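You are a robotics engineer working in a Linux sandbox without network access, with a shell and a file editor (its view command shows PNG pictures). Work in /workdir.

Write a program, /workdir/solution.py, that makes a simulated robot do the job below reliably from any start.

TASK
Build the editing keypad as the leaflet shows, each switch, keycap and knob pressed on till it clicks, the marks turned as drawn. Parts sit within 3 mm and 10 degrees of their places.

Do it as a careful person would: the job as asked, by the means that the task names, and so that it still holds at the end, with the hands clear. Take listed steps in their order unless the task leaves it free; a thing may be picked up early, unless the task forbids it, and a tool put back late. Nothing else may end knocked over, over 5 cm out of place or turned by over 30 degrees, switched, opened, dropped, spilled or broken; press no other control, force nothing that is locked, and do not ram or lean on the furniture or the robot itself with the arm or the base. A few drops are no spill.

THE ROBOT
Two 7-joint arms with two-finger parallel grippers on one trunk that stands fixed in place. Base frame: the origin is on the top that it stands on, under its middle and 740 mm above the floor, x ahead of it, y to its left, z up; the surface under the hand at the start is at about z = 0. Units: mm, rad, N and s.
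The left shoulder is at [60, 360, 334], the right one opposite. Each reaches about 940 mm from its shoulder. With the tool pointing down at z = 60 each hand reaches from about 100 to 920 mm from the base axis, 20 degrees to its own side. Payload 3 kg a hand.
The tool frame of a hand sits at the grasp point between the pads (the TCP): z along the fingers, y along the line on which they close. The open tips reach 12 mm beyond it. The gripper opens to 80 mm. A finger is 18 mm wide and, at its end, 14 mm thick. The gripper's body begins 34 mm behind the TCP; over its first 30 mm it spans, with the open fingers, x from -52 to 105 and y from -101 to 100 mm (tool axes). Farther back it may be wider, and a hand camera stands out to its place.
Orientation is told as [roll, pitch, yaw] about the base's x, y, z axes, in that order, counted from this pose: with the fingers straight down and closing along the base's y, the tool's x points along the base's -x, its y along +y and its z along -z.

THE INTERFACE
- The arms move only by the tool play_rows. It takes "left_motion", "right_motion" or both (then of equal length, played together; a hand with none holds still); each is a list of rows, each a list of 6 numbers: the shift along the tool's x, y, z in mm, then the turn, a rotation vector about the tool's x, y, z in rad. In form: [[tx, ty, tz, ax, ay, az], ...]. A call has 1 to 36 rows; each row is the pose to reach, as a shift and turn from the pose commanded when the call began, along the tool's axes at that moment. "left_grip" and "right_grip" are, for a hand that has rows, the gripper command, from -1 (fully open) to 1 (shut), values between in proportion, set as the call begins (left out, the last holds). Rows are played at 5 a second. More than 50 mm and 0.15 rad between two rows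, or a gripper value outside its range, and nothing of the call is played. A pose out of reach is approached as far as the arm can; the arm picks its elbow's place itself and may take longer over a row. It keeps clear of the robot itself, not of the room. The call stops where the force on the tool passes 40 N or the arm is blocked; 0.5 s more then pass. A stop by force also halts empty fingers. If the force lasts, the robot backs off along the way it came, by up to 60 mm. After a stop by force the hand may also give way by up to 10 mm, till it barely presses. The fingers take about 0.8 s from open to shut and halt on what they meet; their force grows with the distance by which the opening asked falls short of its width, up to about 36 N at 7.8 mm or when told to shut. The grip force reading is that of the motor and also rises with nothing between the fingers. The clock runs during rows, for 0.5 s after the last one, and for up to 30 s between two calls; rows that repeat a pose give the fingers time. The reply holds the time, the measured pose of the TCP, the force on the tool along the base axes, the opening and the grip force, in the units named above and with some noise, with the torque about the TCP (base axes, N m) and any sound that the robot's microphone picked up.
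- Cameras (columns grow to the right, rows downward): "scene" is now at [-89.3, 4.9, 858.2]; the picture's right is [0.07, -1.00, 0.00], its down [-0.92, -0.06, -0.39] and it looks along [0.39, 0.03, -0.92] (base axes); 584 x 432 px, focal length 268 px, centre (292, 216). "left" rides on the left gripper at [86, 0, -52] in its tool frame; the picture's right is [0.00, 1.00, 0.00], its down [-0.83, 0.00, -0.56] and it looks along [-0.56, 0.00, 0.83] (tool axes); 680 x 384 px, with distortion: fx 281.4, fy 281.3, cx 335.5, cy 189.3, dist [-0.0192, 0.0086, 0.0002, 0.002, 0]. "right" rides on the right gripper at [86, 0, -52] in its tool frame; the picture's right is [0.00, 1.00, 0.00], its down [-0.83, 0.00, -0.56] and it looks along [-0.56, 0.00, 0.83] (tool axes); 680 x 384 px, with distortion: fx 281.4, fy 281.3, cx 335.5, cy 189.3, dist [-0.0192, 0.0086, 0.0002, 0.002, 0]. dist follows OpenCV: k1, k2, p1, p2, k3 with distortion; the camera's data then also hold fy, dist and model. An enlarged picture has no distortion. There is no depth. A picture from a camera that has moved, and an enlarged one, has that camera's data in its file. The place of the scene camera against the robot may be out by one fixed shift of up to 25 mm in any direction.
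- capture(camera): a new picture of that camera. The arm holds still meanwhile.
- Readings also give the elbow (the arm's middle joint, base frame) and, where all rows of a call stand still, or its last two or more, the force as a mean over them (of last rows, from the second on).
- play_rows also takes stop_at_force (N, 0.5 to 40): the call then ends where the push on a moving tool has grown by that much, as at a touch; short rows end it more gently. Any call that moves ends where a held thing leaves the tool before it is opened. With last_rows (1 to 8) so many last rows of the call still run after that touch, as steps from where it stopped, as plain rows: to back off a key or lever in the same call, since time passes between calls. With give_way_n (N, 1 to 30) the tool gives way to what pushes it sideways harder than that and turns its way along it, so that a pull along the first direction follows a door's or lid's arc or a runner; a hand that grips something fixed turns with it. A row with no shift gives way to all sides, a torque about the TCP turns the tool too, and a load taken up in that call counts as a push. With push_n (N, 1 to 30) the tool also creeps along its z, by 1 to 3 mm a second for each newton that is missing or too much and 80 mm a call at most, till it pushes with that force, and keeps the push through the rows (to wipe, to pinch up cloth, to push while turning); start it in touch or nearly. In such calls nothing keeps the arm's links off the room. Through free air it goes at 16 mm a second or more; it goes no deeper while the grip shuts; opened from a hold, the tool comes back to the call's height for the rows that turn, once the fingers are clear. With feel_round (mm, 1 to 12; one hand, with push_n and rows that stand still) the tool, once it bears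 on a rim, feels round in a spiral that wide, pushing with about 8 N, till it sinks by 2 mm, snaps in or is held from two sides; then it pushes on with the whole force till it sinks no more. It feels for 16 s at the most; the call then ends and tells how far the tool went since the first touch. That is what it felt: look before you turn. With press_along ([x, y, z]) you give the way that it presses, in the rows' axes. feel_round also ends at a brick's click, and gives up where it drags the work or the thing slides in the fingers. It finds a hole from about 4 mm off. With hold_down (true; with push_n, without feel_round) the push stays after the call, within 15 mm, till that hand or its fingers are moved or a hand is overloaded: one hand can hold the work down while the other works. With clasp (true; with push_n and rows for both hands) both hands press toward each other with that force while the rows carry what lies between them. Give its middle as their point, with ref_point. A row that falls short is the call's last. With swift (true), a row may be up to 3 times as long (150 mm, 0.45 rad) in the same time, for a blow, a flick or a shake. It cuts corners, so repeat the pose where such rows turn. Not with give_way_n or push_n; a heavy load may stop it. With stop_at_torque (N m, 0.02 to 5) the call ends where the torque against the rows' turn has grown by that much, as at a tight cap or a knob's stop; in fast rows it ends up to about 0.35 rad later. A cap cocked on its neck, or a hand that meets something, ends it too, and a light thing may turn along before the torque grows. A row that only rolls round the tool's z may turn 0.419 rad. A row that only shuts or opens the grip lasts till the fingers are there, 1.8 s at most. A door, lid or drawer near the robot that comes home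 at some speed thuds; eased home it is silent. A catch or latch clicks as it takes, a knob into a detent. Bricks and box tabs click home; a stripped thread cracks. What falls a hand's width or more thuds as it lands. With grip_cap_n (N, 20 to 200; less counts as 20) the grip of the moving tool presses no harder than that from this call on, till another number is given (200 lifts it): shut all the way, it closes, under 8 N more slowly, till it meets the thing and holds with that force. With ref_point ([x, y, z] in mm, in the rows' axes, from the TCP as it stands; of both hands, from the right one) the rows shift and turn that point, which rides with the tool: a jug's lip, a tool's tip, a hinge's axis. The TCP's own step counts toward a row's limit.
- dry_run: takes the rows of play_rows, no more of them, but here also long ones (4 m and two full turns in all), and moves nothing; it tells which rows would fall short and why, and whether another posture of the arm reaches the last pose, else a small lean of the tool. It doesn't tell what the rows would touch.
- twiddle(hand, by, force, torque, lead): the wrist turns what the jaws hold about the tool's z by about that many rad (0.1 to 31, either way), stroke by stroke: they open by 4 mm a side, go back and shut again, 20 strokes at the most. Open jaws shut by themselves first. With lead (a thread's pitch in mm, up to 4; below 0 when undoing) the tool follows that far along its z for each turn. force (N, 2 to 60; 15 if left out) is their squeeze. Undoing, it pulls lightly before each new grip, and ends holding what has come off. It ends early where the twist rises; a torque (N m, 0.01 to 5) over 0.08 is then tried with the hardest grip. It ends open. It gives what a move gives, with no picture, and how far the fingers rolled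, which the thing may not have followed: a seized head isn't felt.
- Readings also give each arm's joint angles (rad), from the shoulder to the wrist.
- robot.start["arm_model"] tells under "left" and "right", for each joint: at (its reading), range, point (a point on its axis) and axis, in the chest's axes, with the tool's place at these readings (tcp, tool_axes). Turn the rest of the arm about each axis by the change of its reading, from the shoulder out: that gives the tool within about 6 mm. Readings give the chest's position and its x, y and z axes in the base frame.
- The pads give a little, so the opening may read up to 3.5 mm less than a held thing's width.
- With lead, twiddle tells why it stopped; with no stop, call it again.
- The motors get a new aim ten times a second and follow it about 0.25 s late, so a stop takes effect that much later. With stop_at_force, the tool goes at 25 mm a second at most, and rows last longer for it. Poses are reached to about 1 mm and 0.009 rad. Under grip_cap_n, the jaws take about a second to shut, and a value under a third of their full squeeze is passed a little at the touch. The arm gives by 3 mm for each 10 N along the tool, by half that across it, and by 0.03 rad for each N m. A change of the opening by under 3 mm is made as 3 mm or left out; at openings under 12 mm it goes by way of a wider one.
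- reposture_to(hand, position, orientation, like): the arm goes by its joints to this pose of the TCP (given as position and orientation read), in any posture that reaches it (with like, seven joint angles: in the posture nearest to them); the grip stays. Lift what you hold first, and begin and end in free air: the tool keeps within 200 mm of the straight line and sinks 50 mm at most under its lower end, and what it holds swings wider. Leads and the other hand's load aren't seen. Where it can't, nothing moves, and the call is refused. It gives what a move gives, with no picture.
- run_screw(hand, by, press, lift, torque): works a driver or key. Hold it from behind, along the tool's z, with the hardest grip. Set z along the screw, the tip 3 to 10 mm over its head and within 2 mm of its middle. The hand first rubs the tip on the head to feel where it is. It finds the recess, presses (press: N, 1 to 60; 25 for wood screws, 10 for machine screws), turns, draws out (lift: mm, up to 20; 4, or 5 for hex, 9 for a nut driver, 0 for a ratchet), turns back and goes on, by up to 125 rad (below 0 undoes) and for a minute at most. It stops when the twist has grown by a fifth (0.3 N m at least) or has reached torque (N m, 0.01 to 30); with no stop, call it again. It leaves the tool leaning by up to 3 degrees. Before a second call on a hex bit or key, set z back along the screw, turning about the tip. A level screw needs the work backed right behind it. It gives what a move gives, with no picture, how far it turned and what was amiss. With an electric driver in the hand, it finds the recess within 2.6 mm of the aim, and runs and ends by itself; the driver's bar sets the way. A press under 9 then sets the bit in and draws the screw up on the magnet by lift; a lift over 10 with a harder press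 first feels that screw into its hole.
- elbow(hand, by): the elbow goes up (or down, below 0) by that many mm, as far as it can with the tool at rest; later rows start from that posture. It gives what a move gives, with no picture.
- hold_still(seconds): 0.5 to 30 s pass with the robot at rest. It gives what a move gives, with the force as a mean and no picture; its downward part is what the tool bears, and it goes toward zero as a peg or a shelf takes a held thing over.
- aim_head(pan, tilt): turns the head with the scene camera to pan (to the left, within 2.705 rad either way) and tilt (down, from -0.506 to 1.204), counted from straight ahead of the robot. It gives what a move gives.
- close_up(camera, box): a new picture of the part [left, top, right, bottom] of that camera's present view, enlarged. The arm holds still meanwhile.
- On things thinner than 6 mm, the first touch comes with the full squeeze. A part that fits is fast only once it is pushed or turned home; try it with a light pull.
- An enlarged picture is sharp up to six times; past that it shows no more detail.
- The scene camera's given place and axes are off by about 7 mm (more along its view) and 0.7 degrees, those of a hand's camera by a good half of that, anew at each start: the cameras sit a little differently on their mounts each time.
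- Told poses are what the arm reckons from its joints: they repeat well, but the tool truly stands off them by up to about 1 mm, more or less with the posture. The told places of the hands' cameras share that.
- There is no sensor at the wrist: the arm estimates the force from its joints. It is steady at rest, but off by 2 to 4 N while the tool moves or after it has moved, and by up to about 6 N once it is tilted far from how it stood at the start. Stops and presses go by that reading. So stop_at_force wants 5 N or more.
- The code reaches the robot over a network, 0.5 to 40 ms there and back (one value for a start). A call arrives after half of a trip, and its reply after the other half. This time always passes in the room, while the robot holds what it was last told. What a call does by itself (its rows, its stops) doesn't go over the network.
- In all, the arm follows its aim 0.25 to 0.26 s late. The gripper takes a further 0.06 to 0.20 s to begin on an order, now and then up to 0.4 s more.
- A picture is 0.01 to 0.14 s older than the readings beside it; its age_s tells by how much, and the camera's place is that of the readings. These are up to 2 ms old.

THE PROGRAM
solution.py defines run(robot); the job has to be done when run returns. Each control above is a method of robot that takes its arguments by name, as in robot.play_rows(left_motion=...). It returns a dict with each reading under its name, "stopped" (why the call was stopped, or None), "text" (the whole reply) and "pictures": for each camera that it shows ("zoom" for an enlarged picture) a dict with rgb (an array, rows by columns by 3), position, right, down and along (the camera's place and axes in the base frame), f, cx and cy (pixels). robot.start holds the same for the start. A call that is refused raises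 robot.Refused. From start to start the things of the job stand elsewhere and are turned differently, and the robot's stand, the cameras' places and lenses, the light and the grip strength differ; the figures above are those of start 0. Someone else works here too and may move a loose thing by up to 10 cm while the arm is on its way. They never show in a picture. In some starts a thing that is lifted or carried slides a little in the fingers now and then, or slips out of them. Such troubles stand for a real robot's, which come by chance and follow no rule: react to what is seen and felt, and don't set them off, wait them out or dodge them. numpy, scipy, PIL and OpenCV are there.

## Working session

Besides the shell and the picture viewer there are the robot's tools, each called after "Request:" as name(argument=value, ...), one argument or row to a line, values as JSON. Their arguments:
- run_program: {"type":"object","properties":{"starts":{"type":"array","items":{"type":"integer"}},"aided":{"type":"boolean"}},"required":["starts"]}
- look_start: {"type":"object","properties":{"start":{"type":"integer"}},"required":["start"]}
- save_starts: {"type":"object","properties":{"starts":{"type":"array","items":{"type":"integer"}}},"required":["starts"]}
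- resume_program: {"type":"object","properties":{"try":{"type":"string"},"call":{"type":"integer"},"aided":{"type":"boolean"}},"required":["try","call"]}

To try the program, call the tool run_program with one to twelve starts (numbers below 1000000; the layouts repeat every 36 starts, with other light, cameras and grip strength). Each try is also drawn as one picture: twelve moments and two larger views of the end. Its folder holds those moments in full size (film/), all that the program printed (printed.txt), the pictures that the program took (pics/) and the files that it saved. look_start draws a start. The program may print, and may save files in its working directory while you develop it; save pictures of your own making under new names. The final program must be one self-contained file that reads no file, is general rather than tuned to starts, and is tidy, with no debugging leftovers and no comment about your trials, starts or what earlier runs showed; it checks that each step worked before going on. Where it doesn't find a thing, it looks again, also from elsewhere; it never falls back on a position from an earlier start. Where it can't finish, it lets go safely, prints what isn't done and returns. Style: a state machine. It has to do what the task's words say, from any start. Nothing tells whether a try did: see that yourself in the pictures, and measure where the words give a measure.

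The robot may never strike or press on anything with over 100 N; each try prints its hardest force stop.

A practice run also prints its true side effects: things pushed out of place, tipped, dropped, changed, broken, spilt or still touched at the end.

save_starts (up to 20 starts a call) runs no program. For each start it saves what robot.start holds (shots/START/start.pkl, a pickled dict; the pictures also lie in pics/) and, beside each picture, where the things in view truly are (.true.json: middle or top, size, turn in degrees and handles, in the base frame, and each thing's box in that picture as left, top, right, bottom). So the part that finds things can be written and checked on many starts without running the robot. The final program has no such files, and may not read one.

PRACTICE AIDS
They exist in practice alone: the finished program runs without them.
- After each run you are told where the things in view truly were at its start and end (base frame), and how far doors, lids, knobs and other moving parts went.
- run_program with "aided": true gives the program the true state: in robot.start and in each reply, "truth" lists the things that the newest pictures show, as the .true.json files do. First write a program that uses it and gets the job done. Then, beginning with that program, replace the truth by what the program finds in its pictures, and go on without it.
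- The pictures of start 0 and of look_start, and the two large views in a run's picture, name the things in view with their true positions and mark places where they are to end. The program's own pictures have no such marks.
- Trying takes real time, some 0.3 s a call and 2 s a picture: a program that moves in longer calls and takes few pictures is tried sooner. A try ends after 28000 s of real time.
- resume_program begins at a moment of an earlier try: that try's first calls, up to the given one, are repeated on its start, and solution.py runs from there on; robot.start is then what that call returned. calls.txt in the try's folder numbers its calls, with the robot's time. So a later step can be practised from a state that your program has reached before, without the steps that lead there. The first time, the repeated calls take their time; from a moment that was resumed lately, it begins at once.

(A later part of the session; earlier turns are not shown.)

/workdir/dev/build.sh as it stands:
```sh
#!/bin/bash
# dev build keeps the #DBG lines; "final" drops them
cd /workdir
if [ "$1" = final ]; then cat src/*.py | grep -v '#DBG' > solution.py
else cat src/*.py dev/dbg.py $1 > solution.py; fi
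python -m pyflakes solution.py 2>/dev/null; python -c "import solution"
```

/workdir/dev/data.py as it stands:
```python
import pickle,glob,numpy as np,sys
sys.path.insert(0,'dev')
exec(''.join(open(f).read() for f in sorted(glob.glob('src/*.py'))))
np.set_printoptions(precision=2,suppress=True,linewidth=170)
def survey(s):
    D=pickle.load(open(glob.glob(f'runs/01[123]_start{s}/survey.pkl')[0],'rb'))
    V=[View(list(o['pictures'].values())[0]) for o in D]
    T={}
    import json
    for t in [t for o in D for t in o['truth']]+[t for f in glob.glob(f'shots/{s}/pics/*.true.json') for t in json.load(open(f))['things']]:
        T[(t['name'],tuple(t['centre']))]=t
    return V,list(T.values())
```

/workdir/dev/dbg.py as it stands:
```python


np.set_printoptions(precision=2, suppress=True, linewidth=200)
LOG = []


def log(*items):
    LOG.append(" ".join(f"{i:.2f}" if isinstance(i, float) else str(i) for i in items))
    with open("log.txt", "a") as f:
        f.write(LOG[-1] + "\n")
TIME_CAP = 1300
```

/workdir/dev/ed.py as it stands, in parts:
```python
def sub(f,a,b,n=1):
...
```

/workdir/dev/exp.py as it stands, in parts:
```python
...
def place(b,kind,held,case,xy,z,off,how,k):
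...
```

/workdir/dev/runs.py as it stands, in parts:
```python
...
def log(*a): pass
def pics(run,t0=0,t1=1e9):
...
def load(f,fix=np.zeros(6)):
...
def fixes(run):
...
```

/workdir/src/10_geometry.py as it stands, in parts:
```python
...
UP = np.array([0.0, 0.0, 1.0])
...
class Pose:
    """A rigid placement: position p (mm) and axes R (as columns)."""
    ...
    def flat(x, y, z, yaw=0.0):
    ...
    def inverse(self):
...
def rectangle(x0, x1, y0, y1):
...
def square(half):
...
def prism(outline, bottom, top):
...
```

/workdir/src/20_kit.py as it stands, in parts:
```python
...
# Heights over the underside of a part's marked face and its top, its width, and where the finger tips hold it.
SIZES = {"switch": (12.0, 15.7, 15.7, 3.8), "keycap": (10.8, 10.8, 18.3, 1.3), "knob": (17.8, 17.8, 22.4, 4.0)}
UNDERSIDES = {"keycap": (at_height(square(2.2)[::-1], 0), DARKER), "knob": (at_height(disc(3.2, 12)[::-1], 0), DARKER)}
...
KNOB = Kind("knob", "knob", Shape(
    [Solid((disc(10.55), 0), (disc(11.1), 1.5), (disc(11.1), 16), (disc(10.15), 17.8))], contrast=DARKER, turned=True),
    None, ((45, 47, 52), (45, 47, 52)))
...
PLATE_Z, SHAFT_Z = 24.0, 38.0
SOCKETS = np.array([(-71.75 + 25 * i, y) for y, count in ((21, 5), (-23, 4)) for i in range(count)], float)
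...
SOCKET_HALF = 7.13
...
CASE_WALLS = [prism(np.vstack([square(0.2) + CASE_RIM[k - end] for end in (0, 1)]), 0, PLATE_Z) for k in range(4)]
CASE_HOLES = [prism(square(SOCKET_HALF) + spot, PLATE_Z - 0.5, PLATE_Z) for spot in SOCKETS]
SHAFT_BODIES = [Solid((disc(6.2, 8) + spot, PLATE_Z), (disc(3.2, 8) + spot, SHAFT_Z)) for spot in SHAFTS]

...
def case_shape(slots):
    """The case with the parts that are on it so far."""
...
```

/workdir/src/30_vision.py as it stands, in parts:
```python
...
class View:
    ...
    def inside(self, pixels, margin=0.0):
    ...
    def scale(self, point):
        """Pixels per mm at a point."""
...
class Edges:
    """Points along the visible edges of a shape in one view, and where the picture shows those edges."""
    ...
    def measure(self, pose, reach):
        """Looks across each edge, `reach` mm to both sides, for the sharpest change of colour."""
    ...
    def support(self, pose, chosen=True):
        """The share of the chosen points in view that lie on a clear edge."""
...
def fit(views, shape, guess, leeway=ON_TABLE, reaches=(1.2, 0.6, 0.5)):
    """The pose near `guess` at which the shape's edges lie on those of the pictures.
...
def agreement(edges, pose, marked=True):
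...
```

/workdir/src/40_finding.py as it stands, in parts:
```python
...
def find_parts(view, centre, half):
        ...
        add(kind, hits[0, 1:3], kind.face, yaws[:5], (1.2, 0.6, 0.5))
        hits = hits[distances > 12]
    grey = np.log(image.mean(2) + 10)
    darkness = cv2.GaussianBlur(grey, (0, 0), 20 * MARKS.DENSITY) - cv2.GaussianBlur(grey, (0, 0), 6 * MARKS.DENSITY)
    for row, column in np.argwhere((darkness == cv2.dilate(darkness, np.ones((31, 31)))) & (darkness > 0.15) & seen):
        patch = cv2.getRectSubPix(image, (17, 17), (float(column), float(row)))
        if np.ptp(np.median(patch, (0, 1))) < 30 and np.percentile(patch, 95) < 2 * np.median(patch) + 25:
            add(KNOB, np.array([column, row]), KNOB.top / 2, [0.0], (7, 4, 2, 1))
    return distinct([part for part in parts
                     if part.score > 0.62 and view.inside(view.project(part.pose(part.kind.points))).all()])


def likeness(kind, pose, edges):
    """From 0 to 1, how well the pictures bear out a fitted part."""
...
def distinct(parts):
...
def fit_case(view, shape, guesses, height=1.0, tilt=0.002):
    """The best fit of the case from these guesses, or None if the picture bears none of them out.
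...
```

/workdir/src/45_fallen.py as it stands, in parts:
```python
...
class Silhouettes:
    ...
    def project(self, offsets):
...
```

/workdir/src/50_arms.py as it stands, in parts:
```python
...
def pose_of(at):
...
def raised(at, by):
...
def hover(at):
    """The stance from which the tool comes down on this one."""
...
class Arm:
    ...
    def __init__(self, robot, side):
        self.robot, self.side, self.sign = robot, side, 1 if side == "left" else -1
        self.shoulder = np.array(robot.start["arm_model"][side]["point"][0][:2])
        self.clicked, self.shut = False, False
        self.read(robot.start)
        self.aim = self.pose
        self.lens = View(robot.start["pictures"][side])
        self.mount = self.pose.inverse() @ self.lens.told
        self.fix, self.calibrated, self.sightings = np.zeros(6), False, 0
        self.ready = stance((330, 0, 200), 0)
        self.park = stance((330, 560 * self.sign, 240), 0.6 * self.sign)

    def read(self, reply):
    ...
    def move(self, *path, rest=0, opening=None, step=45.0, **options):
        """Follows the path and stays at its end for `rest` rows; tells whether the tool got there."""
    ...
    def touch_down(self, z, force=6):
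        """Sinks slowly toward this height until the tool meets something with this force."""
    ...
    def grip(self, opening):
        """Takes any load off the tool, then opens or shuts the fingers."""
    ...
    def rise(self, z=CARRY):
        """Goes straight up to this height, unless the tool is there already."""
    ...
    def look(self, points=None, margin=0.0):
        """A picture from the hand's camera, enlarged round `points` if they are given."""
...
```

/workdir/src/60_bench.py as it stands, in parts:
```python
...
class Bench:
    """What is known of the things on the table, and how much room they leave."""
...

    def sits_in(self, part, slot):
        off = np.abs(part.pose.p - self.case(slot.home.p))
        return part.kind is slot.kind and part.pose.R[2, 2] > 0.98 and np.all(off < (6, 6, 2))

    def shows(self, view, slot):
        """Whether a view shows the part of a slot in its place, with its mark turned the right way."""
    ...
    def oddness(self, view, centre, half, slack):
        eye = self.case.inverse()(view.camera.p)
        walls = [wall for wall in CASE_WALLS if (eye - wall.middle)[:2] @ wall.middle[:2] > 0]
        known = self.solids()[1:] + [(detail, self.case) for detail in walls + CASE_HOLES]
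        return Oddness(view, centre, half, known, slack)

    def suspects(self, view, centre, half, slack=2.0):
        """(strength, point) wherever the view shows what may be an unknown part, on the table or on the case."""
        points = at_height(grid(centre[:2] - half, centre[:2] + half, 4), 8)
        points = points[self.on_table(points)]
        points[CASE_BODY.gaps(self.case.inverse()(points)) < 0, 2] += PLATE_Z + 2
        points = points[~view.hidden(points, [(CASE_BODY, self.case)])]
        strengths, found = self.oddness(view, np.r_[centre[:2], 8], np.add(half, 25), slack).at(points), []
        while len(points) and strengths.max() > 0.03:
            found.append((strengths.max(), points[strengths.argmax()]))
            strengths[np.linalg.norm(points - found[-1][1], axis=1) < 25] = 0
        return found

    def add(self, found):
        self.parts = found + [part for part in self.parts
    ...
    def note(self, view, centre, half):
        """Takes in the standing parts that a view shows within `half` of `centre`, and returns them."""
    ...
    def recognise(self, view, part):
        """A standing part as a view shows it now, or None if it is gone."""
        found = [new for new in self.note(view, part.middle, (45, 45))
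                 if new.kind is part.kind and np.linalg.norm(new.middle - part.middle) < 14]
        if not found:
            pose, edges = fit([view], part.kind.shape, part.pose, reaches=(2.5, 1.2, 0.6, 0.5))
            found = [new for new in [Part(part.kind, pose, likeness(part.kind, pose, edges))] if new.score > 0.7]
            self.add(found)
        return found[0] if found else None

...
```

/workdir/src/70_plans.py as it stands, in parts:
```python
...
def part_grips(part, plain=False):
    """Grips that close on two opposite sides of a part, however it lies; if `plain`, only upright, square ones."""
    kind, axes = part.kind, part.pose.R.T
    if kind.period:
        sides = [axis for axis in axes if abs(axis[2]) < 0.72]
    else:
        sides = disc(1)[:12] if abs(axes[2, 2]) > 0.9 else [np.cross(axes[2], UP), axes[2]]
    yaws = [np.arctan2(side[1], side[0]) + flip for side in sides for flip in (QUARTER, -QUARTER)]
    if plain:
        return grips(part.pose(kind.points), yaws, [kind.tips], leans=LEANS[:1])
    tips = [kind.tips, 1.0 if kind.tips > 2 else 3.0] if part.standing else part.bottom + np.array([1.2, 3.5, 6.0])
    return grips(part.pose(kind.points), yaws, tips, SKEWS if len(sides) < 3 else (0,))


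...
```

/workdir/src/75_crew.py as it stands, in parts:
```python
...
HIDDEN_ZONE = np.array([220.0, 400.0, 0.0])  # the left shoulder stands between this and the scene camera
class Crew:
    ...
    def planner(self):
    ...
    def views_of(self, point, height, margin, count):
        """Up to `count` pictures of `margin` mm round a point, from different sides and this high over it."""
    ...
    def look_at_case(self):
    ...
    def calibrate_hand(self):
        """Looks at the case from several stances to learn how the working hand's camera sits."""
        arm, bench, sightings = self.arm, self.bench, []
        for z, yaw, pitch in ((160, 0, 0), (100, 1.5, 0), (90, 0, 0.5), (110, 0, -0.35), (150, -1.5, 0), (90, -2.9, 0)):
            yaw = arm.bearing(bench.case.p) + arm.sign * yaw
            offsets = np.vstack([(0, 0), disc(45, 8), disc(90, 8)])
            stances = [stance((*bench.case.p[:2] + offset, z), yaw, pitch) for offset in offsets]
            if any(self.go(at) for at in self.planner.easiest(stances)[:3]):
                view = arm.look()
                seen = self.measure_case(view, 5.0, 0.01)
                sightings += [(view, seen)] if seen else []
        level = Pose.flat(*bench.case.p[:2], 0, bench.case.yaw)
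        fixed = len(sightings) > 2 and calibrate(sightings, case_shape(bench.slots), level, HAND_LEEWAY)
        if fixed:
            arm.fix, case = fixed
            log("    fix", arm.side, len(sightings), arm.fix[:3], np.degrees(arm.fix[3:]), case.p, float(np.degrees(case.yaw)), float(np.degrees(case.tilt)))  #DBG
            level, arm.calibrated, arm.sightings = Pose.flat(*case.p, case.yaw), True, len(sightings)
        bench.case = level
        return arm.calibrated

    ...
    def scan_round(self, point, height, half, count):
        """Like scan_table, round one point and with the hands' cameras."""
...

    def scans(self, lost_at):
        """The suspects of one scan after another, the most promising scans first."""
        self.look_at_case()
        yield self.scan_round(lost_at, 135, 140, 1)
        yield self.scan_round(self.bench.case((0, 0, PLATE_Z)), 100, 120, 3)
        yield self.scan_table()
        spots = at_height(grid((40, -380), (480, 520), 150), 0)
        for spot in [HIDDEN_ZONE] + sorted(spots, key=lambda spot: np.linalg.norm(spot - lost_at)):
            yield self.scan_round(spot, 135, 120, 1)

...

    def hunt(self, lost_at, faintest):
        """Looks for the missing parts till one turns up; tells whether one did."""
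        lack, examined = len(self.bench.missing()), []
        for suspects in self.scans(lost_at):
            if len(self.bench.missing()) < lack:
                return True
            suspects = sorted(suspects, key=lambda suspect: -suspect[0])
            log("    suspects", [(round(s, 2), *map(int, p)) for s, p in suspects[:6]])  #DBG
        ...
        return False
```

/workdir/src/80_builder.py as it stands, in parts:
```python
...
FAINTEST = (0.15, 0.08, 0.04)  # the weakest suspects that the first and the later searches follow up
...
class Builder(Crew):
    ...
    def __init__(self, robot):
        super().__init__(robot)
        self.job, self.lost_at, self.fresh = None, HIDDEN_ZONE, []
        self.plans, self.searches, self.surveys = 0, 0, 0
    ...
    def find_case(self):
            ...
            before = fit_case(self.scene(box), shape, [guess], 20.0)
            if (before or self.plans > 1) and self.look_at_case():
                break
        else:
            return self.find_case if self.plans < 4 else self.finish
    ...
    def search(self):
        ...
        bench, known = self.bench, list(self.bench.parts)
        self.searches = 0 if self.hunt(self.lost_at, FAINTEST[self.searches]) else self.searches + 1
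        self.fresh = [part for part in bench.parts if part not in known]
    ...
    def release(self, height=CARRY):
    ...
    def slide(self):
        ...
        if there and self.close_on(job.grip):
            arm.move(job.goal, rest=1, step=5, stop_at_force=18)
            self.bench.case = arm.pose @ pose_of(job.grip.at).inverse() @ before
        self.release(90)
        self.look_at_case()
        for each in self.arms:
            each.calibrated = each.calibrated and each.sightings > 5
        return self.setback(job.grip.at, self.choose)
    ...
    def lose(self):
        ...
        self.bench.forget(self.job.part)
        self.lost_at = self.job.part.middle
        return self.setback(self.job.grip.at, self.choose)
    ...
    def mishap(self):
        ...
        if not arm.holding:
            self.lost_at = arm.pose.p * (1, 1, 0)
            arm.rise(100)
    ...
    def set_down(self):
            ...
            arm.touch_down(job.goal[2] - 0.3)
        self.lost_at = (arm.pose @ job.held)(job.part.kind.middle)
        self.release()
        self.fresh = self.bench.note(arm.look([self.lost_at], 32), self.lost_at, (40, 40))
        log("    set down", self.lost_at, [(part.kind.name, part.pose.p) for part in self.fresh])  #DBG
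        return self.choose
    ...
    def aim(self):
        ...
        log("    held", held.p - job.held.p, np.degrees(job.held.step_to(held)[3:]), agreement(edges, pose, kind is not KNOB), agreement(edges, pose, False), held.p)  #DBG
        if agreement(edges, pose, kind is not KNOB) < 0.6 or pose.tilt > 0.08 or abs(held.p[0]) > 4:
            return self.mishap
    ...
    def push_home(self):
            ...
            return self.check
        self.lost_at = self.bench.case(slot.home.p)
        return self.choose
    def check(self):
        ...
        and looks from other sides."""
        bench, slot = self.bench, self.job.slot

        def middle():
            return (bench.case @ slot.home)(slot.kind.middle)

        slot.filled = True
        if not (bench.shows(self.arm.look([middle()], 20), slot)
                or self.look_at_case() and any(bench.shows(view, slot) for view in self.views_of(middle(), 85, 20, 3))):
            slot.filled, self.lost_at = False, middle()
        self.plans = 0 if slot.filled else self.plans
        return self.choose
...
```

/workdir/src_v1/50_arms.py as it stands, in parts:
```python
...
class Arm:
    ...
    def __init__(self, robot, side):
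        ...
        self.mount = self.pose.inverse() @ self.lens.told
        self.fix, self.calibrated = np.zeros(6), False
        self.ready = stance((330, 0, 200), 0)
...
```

View /tmp/m.png

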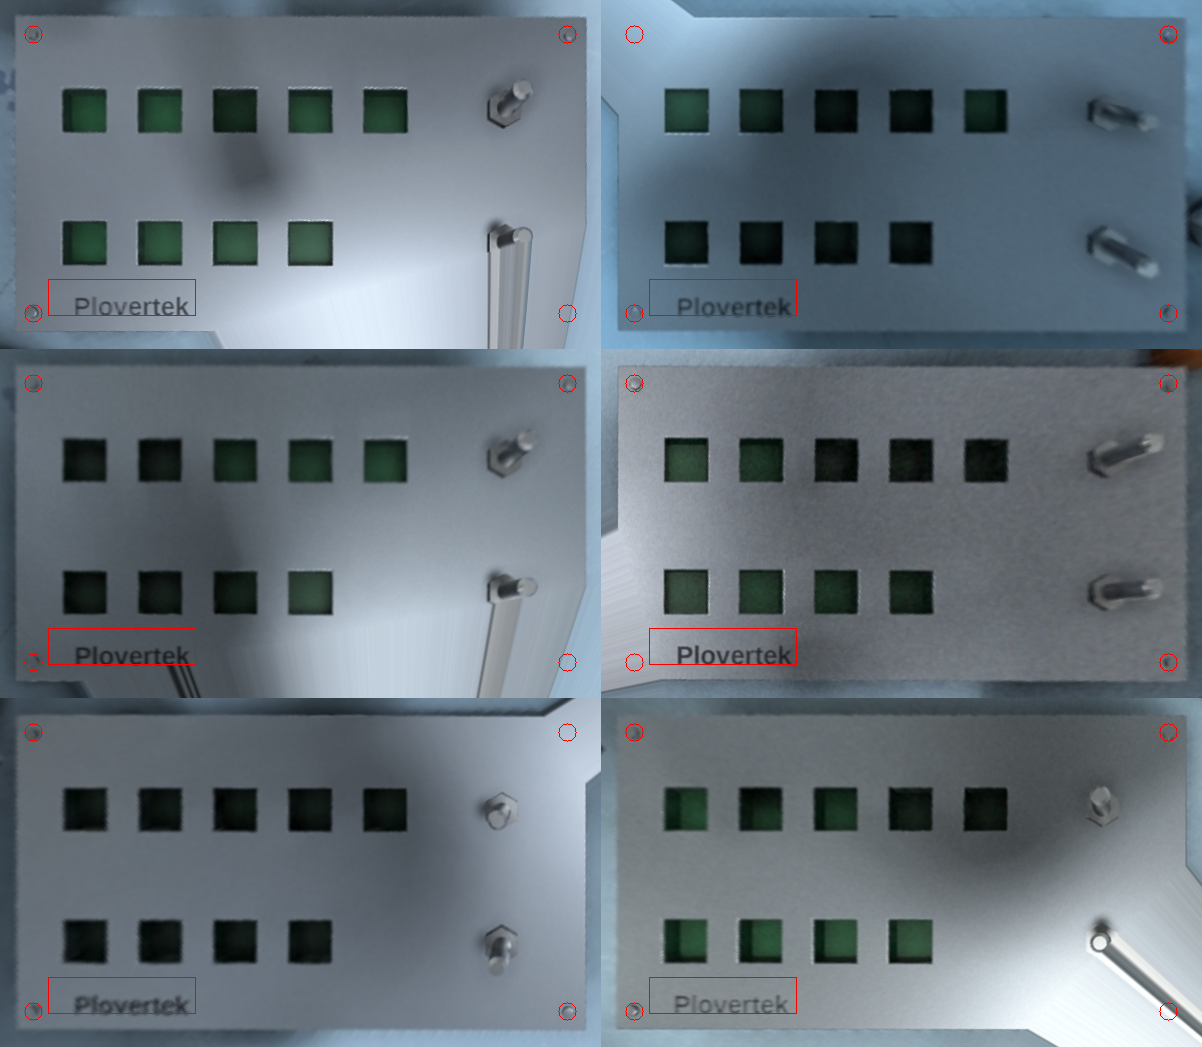

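```bash
cd /workdir && cat dev/ed.py && cat > /tmp/e.py <<'E'
import sys; sys.path.insert(0,'dev'); from ed import sub
sub('20_','"keycap": (10.8, 10.8, 18.3, 1.3)','"keycap": (10.8, 10.8, 18.3, 0.8)')
sub('20_','''CASE_HOLES = [prism(square(SOCKET_HALF) + spot, PLATE_Z - 0.5, PLATE_Z) for spot in SOCKETS]
''','''CASE_DETAILS = [prism(outline, PLATE_Z - 0.5, PLATE_Z) for outline in (
    *(square(SOCKET_HALF) + spot for spot in SOCKETS),
    *(square(2.5) + screw for screw in rectangle(-89, 89, -46.5, 46.5)),
    rectangle(-76, -37, -47, -40.5))]  # the maker's name
''')
sub('60_','walls + CASE_HOLES','walls + CASE_DETAILS')
sub('70_','''    tips = [kind.tips, 1.0 if kind.tips > 2 else 3.0] if part.standing else part.bottom + np.array([1.2, 3.5, 6.0])
''','''    tips = sorted({kind.tips, 0.8}, reverse=True) if part.standing else part.bottom + np.array([1.2, 3.5, 6.0])
''')
# a close look has to bear a part out better than a distant one
sub('40_','''    return distinct([part for part in parts
                     if part.score > 0.62 and view.inside(view.project(part.pose(part.kind.points))).all()])
''','''    return distinct([part for part in parts if borne_out(part, view)])


def borne_out(part, view):
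    """Whether a view shows the whole of a fitted part, and as clearly as it should from that far."""
    least = 0.78 if part.kind.shape.marks and view.scale(part.middle) > 3 else 0.62
    return part.score > least and view.inside(view.project(part.pose(part.kind.points))).all()
''')
sub('60_','if new.score > 0.7]','if borne_out(new, view)]')
sub('60_','''        return found

    def add(self, found):''','''        return found + self.covered(view)

    def covered(self, view):
        """(strength, point) at each socket where the view fails to show the hole, or the mark of what sits in it."""
        pose, edges = fit([view], case_shape(self.slots), self.case, np.array([2, 2, 1, 0.002, 0.002, 0.02]), (2, 0.8))
        found = []
        for edge, spot in itertools.product(edges, SOCKETS):
            mark = edge.marked & edge.in_view & np.all(np.abs(edge.points[:, :2] - spot) < 10, 1)
            if mark.sum() > 11:
                found.append((0.6 - edge.support(pose, mark), pose((*spot, edge.points[mark, 2].mean() + 6))))
        return found

    def add(self, found):''')
sub('75_','''        self.look_at_case()
        yield self.scan_round(lost_at, 135, 140, 1)''','''        self.look_at_case()
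        yield [(1.0, lost_at)] * sure
        yield self.scan_round(lost_at, 135, 140, 1)''')
sub('75_','def scans(self, lost_at):','def scans(self, lost_at, sure):')
sub('75_','''    def hunt(self, lost_at, faintest):
        """Looks for the missing parts till one turns up; tells whether one did."""''','''    def hunt(self, lost_at, sure, faintest):
        """Looks for the missing parts till one turns up; tells whether one did. It starts at `lost_at`,
        and with a close look if it is `sure` of that place."""''')
sub('75_','self.scans(lost_at)','self.scans(lost_at, sure)')
sub('75_','level, arm.calibrated, arm.sightings = Pose.flat(*case.p, case.yaw), True, len(sightings)','level, arm.calibrated = Pose.flat(*case.p, case.yaw), True')
sub('50_','self.fix, self.calibrated, self.sightings = np.zeros(6), False, 0','self.fix, self.calibrated = np.zeros(6), False')
sub('80_','each.calibrated = each.calibrated and each.sightings > 5','each.calibrated = False')
sub('80_','self.job, self.lost_at, self.fresh = None, HIDDEN_ZONE, []','self.job, self.fresh, self.clue = None, [], (HIDDEN_ZONE, False)')
sub('80_','self.hunt(self.lost_at, FAINTEST[self.searches]) else self.searches + 1','self.hunt(*self.clue, FAINTEST[self.searches]) else self.searches + 1\n        self.clue = (self.clue[0], False)')
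sub('80_','self.lost_at = self.job.part.middle','self.clue = (self.job.part.middle, True)')
sub('80_','self.lost_at = arm.pose.p * (1, 1, 0)','self.clue = (arm.pose.p * (1, 1, 0), False)')
sub('80_','''        self.lost_at = (arm.pose @ job.held)(job.part.kind.middle)
        self.release()
        self.fresh = self.bench.note(arm.look([self.lost_at], 32), self.lost_at, (40, 40))
        log("    set down", self.lost_at,''','''        middle = (arm.pose @ job.held)(job.part.kind.middle)
        self.release()
        self.fresh, self.clue = self.bench.note(arm.look([middle], 32), middle, (40, 40)), (middle, True)
        log("    set down", middle,''')
sub('80_','self.lost_at = self.bench.case(slot.home.p)','self.clue = (self.middle_of(slot), True)')
sub('80_','''        bench, slot = self.bench, self.job.slot

        def middle():
            return (bench.case @ slot.home)(slot.kind.middle)

        slot.filled = True
        if not (bench.shows(self.arm.look([middle()], 20), slot)
                or self.look_at_case() and any(bench.shows(view, slot) for view in self.views_of(middle(), 85, 20, 3))):
            slot.filled, self.lost_at = False, middle()
''','''        bench, slot = self.bench, self.job.slot
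        slot.filled = True
        if not bench.shows(self.arm.look([bench.middle_of(slot)], 20), slot):
            views = self.views_of(bench.middle_of(slot), 85, 20, 3) if self.look_at_case() else []
            slot.filled, self.clue = any(bench.shows(view, slot) for view in views), (bench.middle_of(slot), True)
''')
sub('80_','self.middle_of(slot)','self.bench.middle_of(slot)')
sub('60_','''    def sits_in(self, part, slot):''','''    def middle_of(self, slot):
        return (self.case @ slot.home)(slot.kind.middle)

    def sits_in(self, part, slot):''')
sub('80_','''        if agreement(edges, pose, kind is not KNOB) < 0.6 or pose.tilt > 0.08 or abs(held.p[0]) > 4:''','''        if likeness(kind, pose, edges) < 0.67 or pose.tilt > 0.08 or abs(held.p[0]) > 4:''')
sub('80_','''            arm.move(job.goal, rest=1, step=5, stop_at_force=18)
            self.bench.case = arm.pose @ pose_of(job.grip.at).inverse() @ before
''','''            arm.move(raised(arm.at, 1.5))
            arm.move(raised(job.goal, 1.5), rest=1, step=5, stop_at_force=18)
            arm.touch_down(job.goal[2] + 0.5)
            moved = arm.pose @ pose_of(job.grip.at).inverse() @ before
            self.bench.case = Pose.flat(*moved.p[:2], before.p[2], moved.yaw)
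''')
E
python /tmp/e.py && dev/build.sh && cat > /tmp/v.py <<'E'
exec(open('/workdir/dev/runs.py').read())
run='026_start12'
P=pics(run,521,700); F=fixes(run)
b=Bench([np.array([60,360.]),np.array([60,-360.])]); b.case=Pose.flat(193.33,118.84,0.1,np.radians(-94.29))
for i in (0,1,2,4): b.slots[i].filled=True
for f in P[:22]:
    v=load(f,F['right'])
    if v.camera.p[2]>500: continue
    s=b.covered(v)
    print(f[-12:],round(v.scale(b.case.p),1),[round(a,2) for a,p in s])
E
python /tmp/v.py
```

```text
def sub(f,a,b,n=1):
    f=[g for g in __import__('glob').glob('/workdir/src/*.py') if f in g][0]
    s=open(f).read(); assert s.count(a)>=1,(f,a)
    assert n==0 or s.count(a)==1,(f,a,s.count(a))
    open(f,'w').write(s.replace(a,b))
520_zoom.png 1.1 [-0.4, -0.34, -0.4, 0.12, -0.4, -0.4, -0.4, -0.4, -0.4]
523_zoom.png 1.3 [-0.4, -0.4, -0.4, 0.24, -0.4, -0.4, -0.4, -0.4, -0.38]
528_zoom.png 4.6 [0.11, -0.08, 0.08, 0.1]
535_zoom.png 4.1 [-0.4, -0.4, -0.4, -0.17, -0.26]
545_zoom.png 4.1 [0.1, 0.4, 0.37, 0.4]
548_zoom.png 1.4 [0.1, 0.1, 0.1, 0.28, 0.1, 0.17, 0.17, 0.15, 0.15]
551_zoom.png 1.4 [-0.21, -0.15, -0.28, 0.15, -0.21, -0.4, -0.4, -0.4, -0.38]
557_zoom.png 1.5 [0.22, 0.22, 0.46, 0.16, 0.57, 0.51, 0.35, 0.35]
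560_zoom.png 6.7 []
563_zoom.png 5.7 []
567_zoom.png 7.4 []
570_zoom.png 4.0 [0.4, 0.42]
573_zoom.png 4.3 [0.12, 0.37, 0.32]
580_zoom.png 4.2 [0.47, 0.24, 0.24, 0.4]
```

```bash
cd /workdir && cat > /tmp/e.py <<'E'
import sys; sys.path.insert(0,'dev'); from ed import sub
sub('60_','''        pose, edges = fit([view], case_shape(self.slots), self.case, np.array([2, 2, 1, 0.002, 0.002, 0.02]), (2, 0.8))
        found = []
        for edge, spot in itertools.product(edges, SOCKETS):
            mark = edge.marked & edge.in_view & np.all(np.abs(edge.points[:, :2] - spot) < 10, 1)
            if mark.sum() > 11:
                found.append((0.6 - edge.support(pose, mark), pose((*spot, edge.points[mark, 2].mean() + 6))))
        return found
''','''        shape = case_shape(self.slots)
        case = view.inside(view.project(self.case.p)) and fit_case(view, shape, [self.case], 2.0, 0.005)
        if not case:
            return []
        edges = Edges(view, shape, case)
        edges.measure(case, 0.8)
        marks = [edges.marked & edges.in_view & np.all(np.abs(edges.points[:, :2] - spot) < 10, 1) for spot in SOCKETS]
        return [(0.7 - edges.support(case, mark), case(edges.points[mark].mean(0) + 6 * UP))
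                for mark in marks if mark.sum() > 11]
''')
E
python /tmp/e.py; python /tmp/v.py; grep -n "case \[" runs/026_start12/log.txt | sed -n 40,52p; grep -n " 5[3-6][0-9]\.[0-9]* " runs/026_start12/calls.txt | cut -c1-100 | head -40
```

```text
520_zoom.png 1.1 [-0.3, -0.24, -0.3, 0.22, -0.3, -0.3, -0.3, -0.3, -0.3]
523_zoom.png 1.3 [-0.3, -0.3, -0.3, 0.34, -0.3, -0.3, -0.3, -0.3, -0.25]
528_zoom.png 4.6 []
535_zoom.png 4.1 [-0.3, -0.3, -0.3, -0.07, -0.12]
545_zoom.png 4.1 []
548_zoom.png 1.4 [-0.3, -0.3, -0.3, 0.4, -0.3, -0.3, -0.3, -0.3, -0.3]
551_zoom.png 1.4 [-0.18, -0.18, -0.24, 0.2, -0.11, -0.3, -0.3, -0.3, -0.28]
557_zoom.png 1.5 [-0.3, -0.3, 0.61, -0.3, 0.03, -0.05, 0.02, -0.21]
560_zoom.png 6.7 []
563_zoom.png 5.7 []
567_zoom.png 7.4 []
570_zoom.png 4.0 []
573_zoom.png 4.3 []
580_zoom.png 4.2 []
702:    case [195.91 119.5    0.17] -94.07 [-0.18  0.51  0.25]
713:    case [195.92 119.02   0.12] -94.14 [ 0.01 -0.48 -0.05]
819:    case [195.93 119.12   0.16] -94.18 [0.01 0.1  0.04]
842:    case [196.82 119.89   0.14] -94.56 [ 0.89  0.77 -0.01]
854:    case [196.81 119.9    0.13] -94.56 [-0.01  0.01 -0.01]
866:    case [196.81 119.9    0.12] -94.56 [-0.01  0.   -0.01]
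492:492 530.8 s play_rows
493:493 530.8 s close_up
494:494 531.0 s dry_run
495:495 531.0 s dry_run
496:496 532.7 s play_rows
497:497 538.2 s reposture_to
498:498 541.4 s reposture_to
499:499 544.7 s reposture_to
500:500 544.7 s dry_run
501:501 547.4 s play_rows
502:502 547.4 s close_up
503:503 548.9 s dry_run
504:504 550.2 s play_rows
505:505 550.2 s close_up
506:506 550.7 s dry_run
507:507 554.5 s play_rows
508:508 554.5 s close_up
509:509 555.0 s dry_run
510:510 555.1 s dry_run
511:511 555.1 s dry_run
512:512 555.1 s dry_run
513:513 557.2 s play_rows
514:514 557.2 s close_up
515:515 557.7 s dry_run
516:516 559.4 s play_rows
517:517 559.4 s close_up
518:518 559.5 s dry_run
519:519 563.2 s play_rows
520:520 563.2 s close_up
521:521 563.3 s dry_run
522:522 563.3 s dry_run
523:523 565.4 s play_rows
524:524 565.4 s close_up
525:525 567.0 s dry_run
526:526 569.9 s play_rows
527:527 569.9 s close_up
```

```bash
cd /workdir && cat > dev/x_drop.py <<'E'
TIME_CAP = 2200


class Clumsy(Builder):
    def carry(self):
        arm, job = self.arm, self.job
        chance = {"switch": 0.22, "keycap": 0.25, "knob": 0.6}[job.part.kind.group]
        if job.slot and not job.tries and self.rng.random() < chance and self.quota[job.part.kind.group] > 0:
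            self.quota[job.part.kind.group] -= 1
            arm.rise(hover(arm.at)[2])
            way = self.planner.way(job.goal)
            if way:
                trace = arm.trace(way, 10, 0.06)
                near = [k for k, at in enumerate(trace) if np.linalg.norm((at - job.goal)[:2]) < 70]
                k = self.rng.choice(near) if self.rng.random() < 0.65 else self.rng.integers(len(trace))
                k = max(0, k - 2)
                if k: arm.move(*trace[:k:3], trace[k])
                arm.move(*trace[k:k + 5], opening=job.grip.opening + 6, step=15)
                log("    FORCED", arm.pose.p)
                arm.grip(0)
                return self.mishap
        return super().carry()


def run(robot):
    builder = Clumsy(robot)
    builder.rng = np.random.default_rng(int(robot.start["pictures"]["scene"]["rgb"].sum()))
    builder.quota = {"switch": 2, "keycap": 3, "knob": 2}
    builder.run()
E
dev/build.sh dev/x_drop.py
```

```text
(no output)
```

Request:
run_program(
  starts=[12,37,39,40,41,45,46,49],
)

```text
start 12: the program ran to its end; ended at 2787 s after 2139 calls; force stops 17, the hardest at 58 N; side effects: none; picture: runs/027_start12/film.png
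truly, at the start (base frame, mm): keypad case middle [139.0, 194.0, 19.0], turned -111.0 degrees; key switch middle [355.0, 394.0, 8.0], turned -64.0 degrees; white keycap middle [397.0, -143.0, 5.0], turned -11.0 degrees; green keycap middle [272.0, -66.0, 5.0], turned 52.0 degrees; black keycap middle [206.0, -58.0, 5.0], turned -129.0 degrees; purple keycap middle [186.0, -162.0, 5.0], turned 115.0 degrees; red keycap middle [257.0, -130.0, 5.0], turned -42.0 degrees; blue keycap middle [269.0, 114.0, 5.0], turned 66.0 degrees; pink keycap middle [36.0, -117.0, 5.0], turned -104.0 degrees; orange keycap middle [5.0, 90.0, 5.0], turned 42.0 degrees; knurled knob middle [296.0, 235.0, 9.0], turned -18.0 degrees; knurled knob middle [349.0, 190.0, 9.0], turned -149.0 degrees; leaflet middle [497.0, 145.0, 133.0], turned -90.0 degrees
truly, at the end (base frame, mm): keypad case middle [139.0, 194.0, 19.0], turned -111.0 degrees; green keycap middle [272.0, -66.0, 5.0], turned 52.0 degrees; key switch middle [204.0, 328.0, 8.0], turned -80.0 degrees; yellow keycap middle [291.0, 44.0, 5.0], turned 75.0 degrees; key switch middle [273.0, 368.0, 8.0], turned -60.0 degrees; black keycap middle [206.0, -58.0, 5.0], turned -129.0 degrees; red keycap middle [257.0, -130.0, 5.0], turned -42.0 degrees; key switch middle [223.0, 453.0, 8.0], turned 64.0 degrees; blue keycap middle [269.0, 114.0, 5.0], turned 66.0 degrees; pink keycap middle [36.0, -117.0, 5.0], turned -104.0 degrees; key switch middle [270.0, 51.0, 7.0], turned 0.0 degrees; orange keycap middle [5.0, 90.0, 5.0], turned 42.0 degrees; knurled knob middle [296.0, 235.0, 9.0], turned -18.0 degrees; knurled knob middle [349.0, 190.0, 9.0], turned -149.0 degrees
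Not done: switch 1, switch 2, switch 3, switch 4, switch 5, switch 6, switch 7, switch 8, switch 9, white keycap, green keycap, yellow keycap, black keycap, purple keycap, red keycap, blue keycap, pink keycap, orange keycap, knob 1, knob 2

start 37: the program ran to its end; ended at 1047 s after 1055 calls; force stops 1, the hardest at 40 N; side effects: none; picture: runs/027_start37/film.png
truly, at the start (base frame, mm): keypad case middle [169.0, -67.0, 19.0], turned -128.0 degrees; white keycap middle [374.0, -93.0, 5.0], turned 157.0 degrees; key switch middle [394.0, 274.0, 8.0], turned -154.0 degrees; black keycap middle [497.0, -252.0, 5.0], turned 2.0 degrees; purple keycap middle [445.0, 66.0, 5.0], turned -124.0 degrees; red keycap middle [430.0, -176.0, 5.0], turned -113.0 degrees; key switch middle [447.0, 265.0, 8.0], turned -96.0 degrees; pink keycap middle [397.0, 108.0, 5.0], turned -57.0 degrees; knurled knob middle [302.0, 152.0, 9.0], turned -141.0 degrees; knurled knob middle [364.0, -245.0, 9.0], turned -60.0 degrees; leaflet middle [588.0, -4.0, 133.0], turned -89.0 degrees
truly, at the end (base frame, mm): keypad case middle [182.0, -86.0, 19.0], turned -127.0 degrees; key switch middle [197.0, -101.0, 27.0], turned -37.0 degrees; yellow keycap middle [212.0, -81.0, 36.0], turned -127.0 degrees; key switch middle [183.0, -121.0, 27.0], turned 143.0 degrees; black keycap middle [197.0, -101.0, 36.0], turned -37.0 degrees; purple keycap middle [183.0, -121.0, 36.0], turned -127.0 degrees; pink keycap middle [177.0, -55.0, 36.0], turned -127.0 degrees; orange keycap middle [162.0, -75.0, 36.0], turned -127.0 degrees; knurled knob middle [124.0, -126.0, 35.0], turned -148.0 degrees; knurled knob middle [159.0, -153.0, 35.0], turned -53.0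 degrees
The keypad is built.

start 39: the program ran to its end; ended at 821 s after 861 calls; force stops 0; side effects: none; picture: runs/027_start39/film.png
truly, at the start (base frame, mm): keypad case middle [292.0, 54.0, 19.0], turned 170.0 degrees; key switch middle [435.0, 91.0, 8.0], turned -71.0 degrees; black keycap middle [218.0, -160.0, 5.0], turned 53.0 degrees; purple keycap middle [487.0, -157.0, 5.0], turned -159.0 degrees; red keycap middle [278.0, -188.0, 5.0], turned -120.0 degrees; pink keycap middle [393.0, 214.0, 5.0], turned 117.0 degrees; key switch middle [482.0, 411.0, 8.0], turned 59.0 degrees; orange keycap middle [270.0, -134.0, 5.0], turned 8.0 degrees; knurled knob middle [363.0, 307.0, 9.0], turned -112.0 degrees; knurled knob middle [358.0, -129.0, 9.0], turned 57.0 degrees; leaflet middle [583.0, 157.0, 133.0], turned -87.0 degrees
truly, at the end (base frame, mm): keypad case middle [286.0, 52.0, 19.0], turned 169.0 degrees; key switch middle [254.0, 36.0, 27.0], turned -101.0 degrees; key switch middle [353.0, 18.0, 27.0], turned -100.0 degrees; key switch middle [328.0, 22.0, 27.0], turned -11.0 degrees; black keycap middle [279.0, 32.0, 36.0], turned 80.0 degrees; purple keycap middle [254.0, 36.0, 36.0], turned 169.0 degrees; key switch middle [303.0, 27.0, 27.0], turned -101.0 degrees; red keycap middle [361.0, 61.0, 36.0], turned -101.0 degrees; key switch middle [279.0, 32.0, 27.0], turned 79.0 degrees; blue keycap middle [336.0, 66.0, 36.0], turned -101.0 degrees; key switch middle [312.0, 70.0, 27.0], turned 79.0 degrees; pink keycap middle [312.0, 70.0, 36.0], turned 170.0 degrees; key switch middle [287.0, 75.0, 27.0], turned 80.0 degrees; orange keycap middle [287.0, 75.0, 36.0], turned -11.0 degrees; knurled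 knob middle [224.0, 87.0, 35.0], turned -108.0 degrees; knurled knob middle [216.0, 44.0, 35.0], turned 38.0 degrees
The keypad is built.

start 40: the program ran to its end; ended at 1236 s after 1118 calls; force stops 1, the hardest at 40 N; side effects: none; picture: runs/027_start40/film.png
truly, at the start (base frame, mm): keypad case middle [299.0, 189.0, 19.0], turned -93.0 degrees; knurled knob middle [502.0, -61.0, 9.0], turned 119.0 degrees; leaflet middle [591.0, 232.0, 133.0], turned -88.0 degrees
truly, at the end (base frame, mm): keypad case middle [300.0, 190.0, 19.0], turned -93.0 degrees; white keycap middle [156.0, -20.0, 5.0], turned 121.0 degrees; key switch middle [319.0, 161.0, 27.0], turned 177.0 degrees; green keycap middle [421.0, -28.0, 5.0], turned 33.0 degrees; key switch middle [323.0, 236.0, 27.0], turned -93.0 degrees; red keycap middle [323.0, 45.0, 5.0], turned -54.0 degrees; key switch middle [320.0, 186.0, 27.0], turned -3.0 degrees; blue keycap middle [456.0, 60.0, 5.0], turned 14.0 degrees; key switch middle [322.0, 211.0, 27.0], turned -3.0 degrees; pink keycap middle [426.0, 185.0, 5.0], turned 169.0 degrees; knurled knob middle [502.0, -61.0, 9.0], turned 119.0 degrees; leaflet middle [591.0, 232.0, 133.0], turned -88.0 degrees
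Not done: switch 8, switch 9, white keycap, green keycap, yellow keycap, black keycap, purple keycap, red keycap, blue keycap, pink keycap, orange keycap, knob 1, knob 2

start 41: the program ran to its end; ended at 882 s after 909 calls; force stops 1, the hardest at 40 N; side effects: none; picture: runs/027_start41/film.png
truly, at the start (base frame, mm): keypad case middle [219.0, -44.0, 19.0], turned 162.0 degrees; green keycap middle [355.0, -229.0, 5.0], turned 50.0 degrees; pink keycap middle [418.0, -301.0, 5.0], turned 24.0 degrees; knurled knob middle [210.0, 340.0, 9.0], turned -19.0 degrees; knurled knob middle [314.0, 83.0, 9.0], turned 43.0 degrees; leaflet middle [572.0, 29.0, 133.0], turned -86.0 degrees
truly, at the end (base frame, mm): keypad case middle [261.0, -12.0, 19.0], turned 129.0 degrees; white keycap middle [290.0, -81.0, 36.0], turned 129.0 degrees; key switch middle [227.0, -3.0, 27.0], turned 129.0 degrees; black keycap middle [243.0, -23.0, 36.0], turned -141.0 degrees; purple keycap middle [227.0, -3.0, 36.0], turned 129.0 degrees; red keycap middle [324.0, -53.0, 36.0], turned 39.0 degrees; blue keycap middle [308.0, -34.0, 36.0], turned -141.0 degrees; knurled knob middle [237.0, 55.0, 35.0], turned -16.0 degrees; knurled knob middle [202.0, 27.0, 35.0], turned 109.0 degrees
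The keypad is built.

start 45: the program ran to its end; ended at 1143 s after 1173 calls; force stops 0; side effects: none; picture: runs/027_start45/film.png
truly, at the start (base frame, mm): keypad case middle [291.0, 54.0, 19.0], turned -96.0 degrees; white keycap middle [250.0, -207.0, 5.0], turned 109.0 degrees; green keycap middle [461.0, 59.0, 5.0], turned 10.0 degrees; key switch middle [494.0, 282.0, 8.0], turned -1.0 degrees; key switch middle [408.0, 134.0, 8.0], turned -154.0 degrees; red keycap middle [106.0, 89.0, 5.0], turned -21.0 degrees; pink keycap middle [503.0, -205.0, 5.0], turned -116.0 degrees; knurled knob middle [242.0, 341.0, 9.0], turned -49.0 degrees; knurled knob middle [425.0, 179.0, 9.0], turned 120.0 degrees; leaflet middle [608.0, 36.0, 133.0], turned -90.0 degrees
truly, at the end (base frame, mm): keypad case middle [292.0, 62.0, 19.0], turned -99.0 degrees; white keycap middle [324.0, 130.0, 36.0], turned -99.0 degrees; green keycap middle [320.0, 106.0, 36.0], turned -99.0 degrees; key switch middle [324.0, 130.0, 27.0], turned -99.0 degrees; yellow keycap middle [316.0, 81.0, 36.0], turned -99.0 degrees; key switch middle [308.0, 31.0, 27.0], turned -9.0 degrees; black keycap middle [312.0, 56.0, 36.0], turned 81.0 degrees; key switch middle [277.0, 112.0, 27.0], turned 81.0 degrees; purple keycap middle [308.0, 31.0, 36.0], turned -99.0 degrees; key switch middle [281.0, 137.0, 27.0], turned 169.0 degrees; red keycap middle [281.0, 137.0, 36.0], turned -9.0 degrees; key switch middle [320.0, 106.0, 27.0], turned 81.0 degrees; blue keycap middle [277.0, 112.0, 36.0], turned -9.0 degrees; pink keycap middle [273.0, 88.0, 36.0], turned -99.0 degrees; orange keycap middle [269.0, 63.0, 36.0], turned 81.0 degrees; knurled knob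 middle [259.0, 0.0, 35.0], turned 124.0 degrees
The keypad is built.

start 46: the program ran to its end; ended at 1090 s after 1035 calls; force stops 2, the hardest at 40 N; side effects: none; picture: runs/027_start46/film.png
truly, at the start (base frame, mm): keypad case middle [280.0, 90.0, 19.0], turned -90.0 degrees; key switch middle [422.0, 279.0, 8.0], turned 74.0 degrees; key switch middle [428.0, 40.0, 8.0], turned 36.0 degrees; black keycap middle [387.0, 3.0, 5.0], turned 171.0 degrees; key switch middle [418.0, 180.0, 8.0], turned -135.0 degrees; blue keycap middle [394.0, -59.0, 5.0], turned 20.0 degrees; key switch middle [479.0, 271.0, 8.0], turned -101.0 degrees; pink keycap middle [412.0, 141.0, 5.0], turned -28.0 degrees; knurled knob middle [250.0, -79.0, 9.0], turned -174.0 degrees; knurled knob middle [455.0, -128.0, 9.0], turned -19.0 degrees; leaflet middle [590.0, 1.0, 133.0], turned -91.0 degrees
truly, at the end (base frame, mm): keypad case middle [281.0, 94.0, 19.0], turned -92.0 degrees; key switch middle [301.0, 65.0, 27.0], turned 88.0 degrees; white keycap middle [304.0, 165.0, 36.0], turned -92.0 degrees; key switch middle [260.0, 166.0, 27.0], turned 88.0 degrees; key switch middle [259.0, 141.0, 27.0], turned 88.0 degrees; yellow keycap middle [302.0, 115.0, 36.0], turned 88.0 degrees; key switch middle [258.0, 91.0, 27.0], turned 88.0 degrees; black keycap middle [302.0, 90.0, 36.0], turned 179.0 degrees; key switch middle [304.0, 165.0, 27.0], turned 88.0 degrees; purple keycap middle [301.0, 65.0, 36.0], turned -92.0 degrees; key switch middle [303.0, 140.0, 27.0], turned -91.0 degrees; red keycap middle [260.0, 166.0, 36.0], turned 88.0 degrees; key switch middle [258.0, 116.0, 27.0], turned 178.0 degrees; blue keycap middle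 [259.0, 141.0, 36.0], turned -2.0 degrees; key switch middle [302.0, 115.0, 27.0], turned -92.0 degrees; pink keycap middle [258.0, 116.0, 36.0], turned -92.0 degrees
The keypad is built.

start 49: the program ran to its end; ended at 1355 s after 1400 calls; force stops 0; side effects: none; picture: runs/027_start49/film.png
truly, at the start (base frame, mm): keypad case middle [216.0, 152.0, 19.0], turned -82.0 degrees; green keycap middle [405.0, -142.0, 5.0], turned 167.0 degrees; purple keycap middle [377.0, 81.0, 5.0], turned 116.0 degrees; key switch middle [415.0, 253.0, 8.0], turned -70.0 degrees; leaflet middle [545.0, 263.0, 133.0], turned -92.0 degrees
truly, at the end (base frame, mm): keypad case middle [228.0, 129.0, 19.0], turned -88.0 degrees; key switch middle [250.0, 126.0, 27.0], turned 2.0 degrees; green keycap middle [248.0, 176.0, 36.0], turned -88.0 degrees; key switch middle [205.0, 150.0, 27.0], turned -88.0 degrees; yellow keycap middle [249.0, 151.0, 36.0], turned 92.0 degrees; key switch middle [206.0, 125.0, 27.0], turned -179.0 degrees; black keycap middle [250.0, 126.0, 36.0], turned 92.0 degrees; purple keycap middle [250.0, 101.0, 36.0], turned -88.0 degrees; key switch middle [204.0, 175.0, 27.0], turned -89.0 degrees; key switch middle [249.0, 151.0, 27.0], turned -88.0 degrees; blue keycap middle [204.0, 175.0, 36.0], turned 1.0 degrees; key switch middle [250.0, 101.0, 27.0], turned 1.0 degrees; orange keycap middle [206.0, 125.0, 36.0], turned 1.0 degrees; knurled knob middle [251.0, 62.0, 35.0], turned 77.0 degrees; knurled knob middle [207.0, 61.0, 35.0], turned -105.0 degrees; leaflet middle [545.0, 263.0, 133.0], turned -92.0 degrees
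The keypad is built.
```

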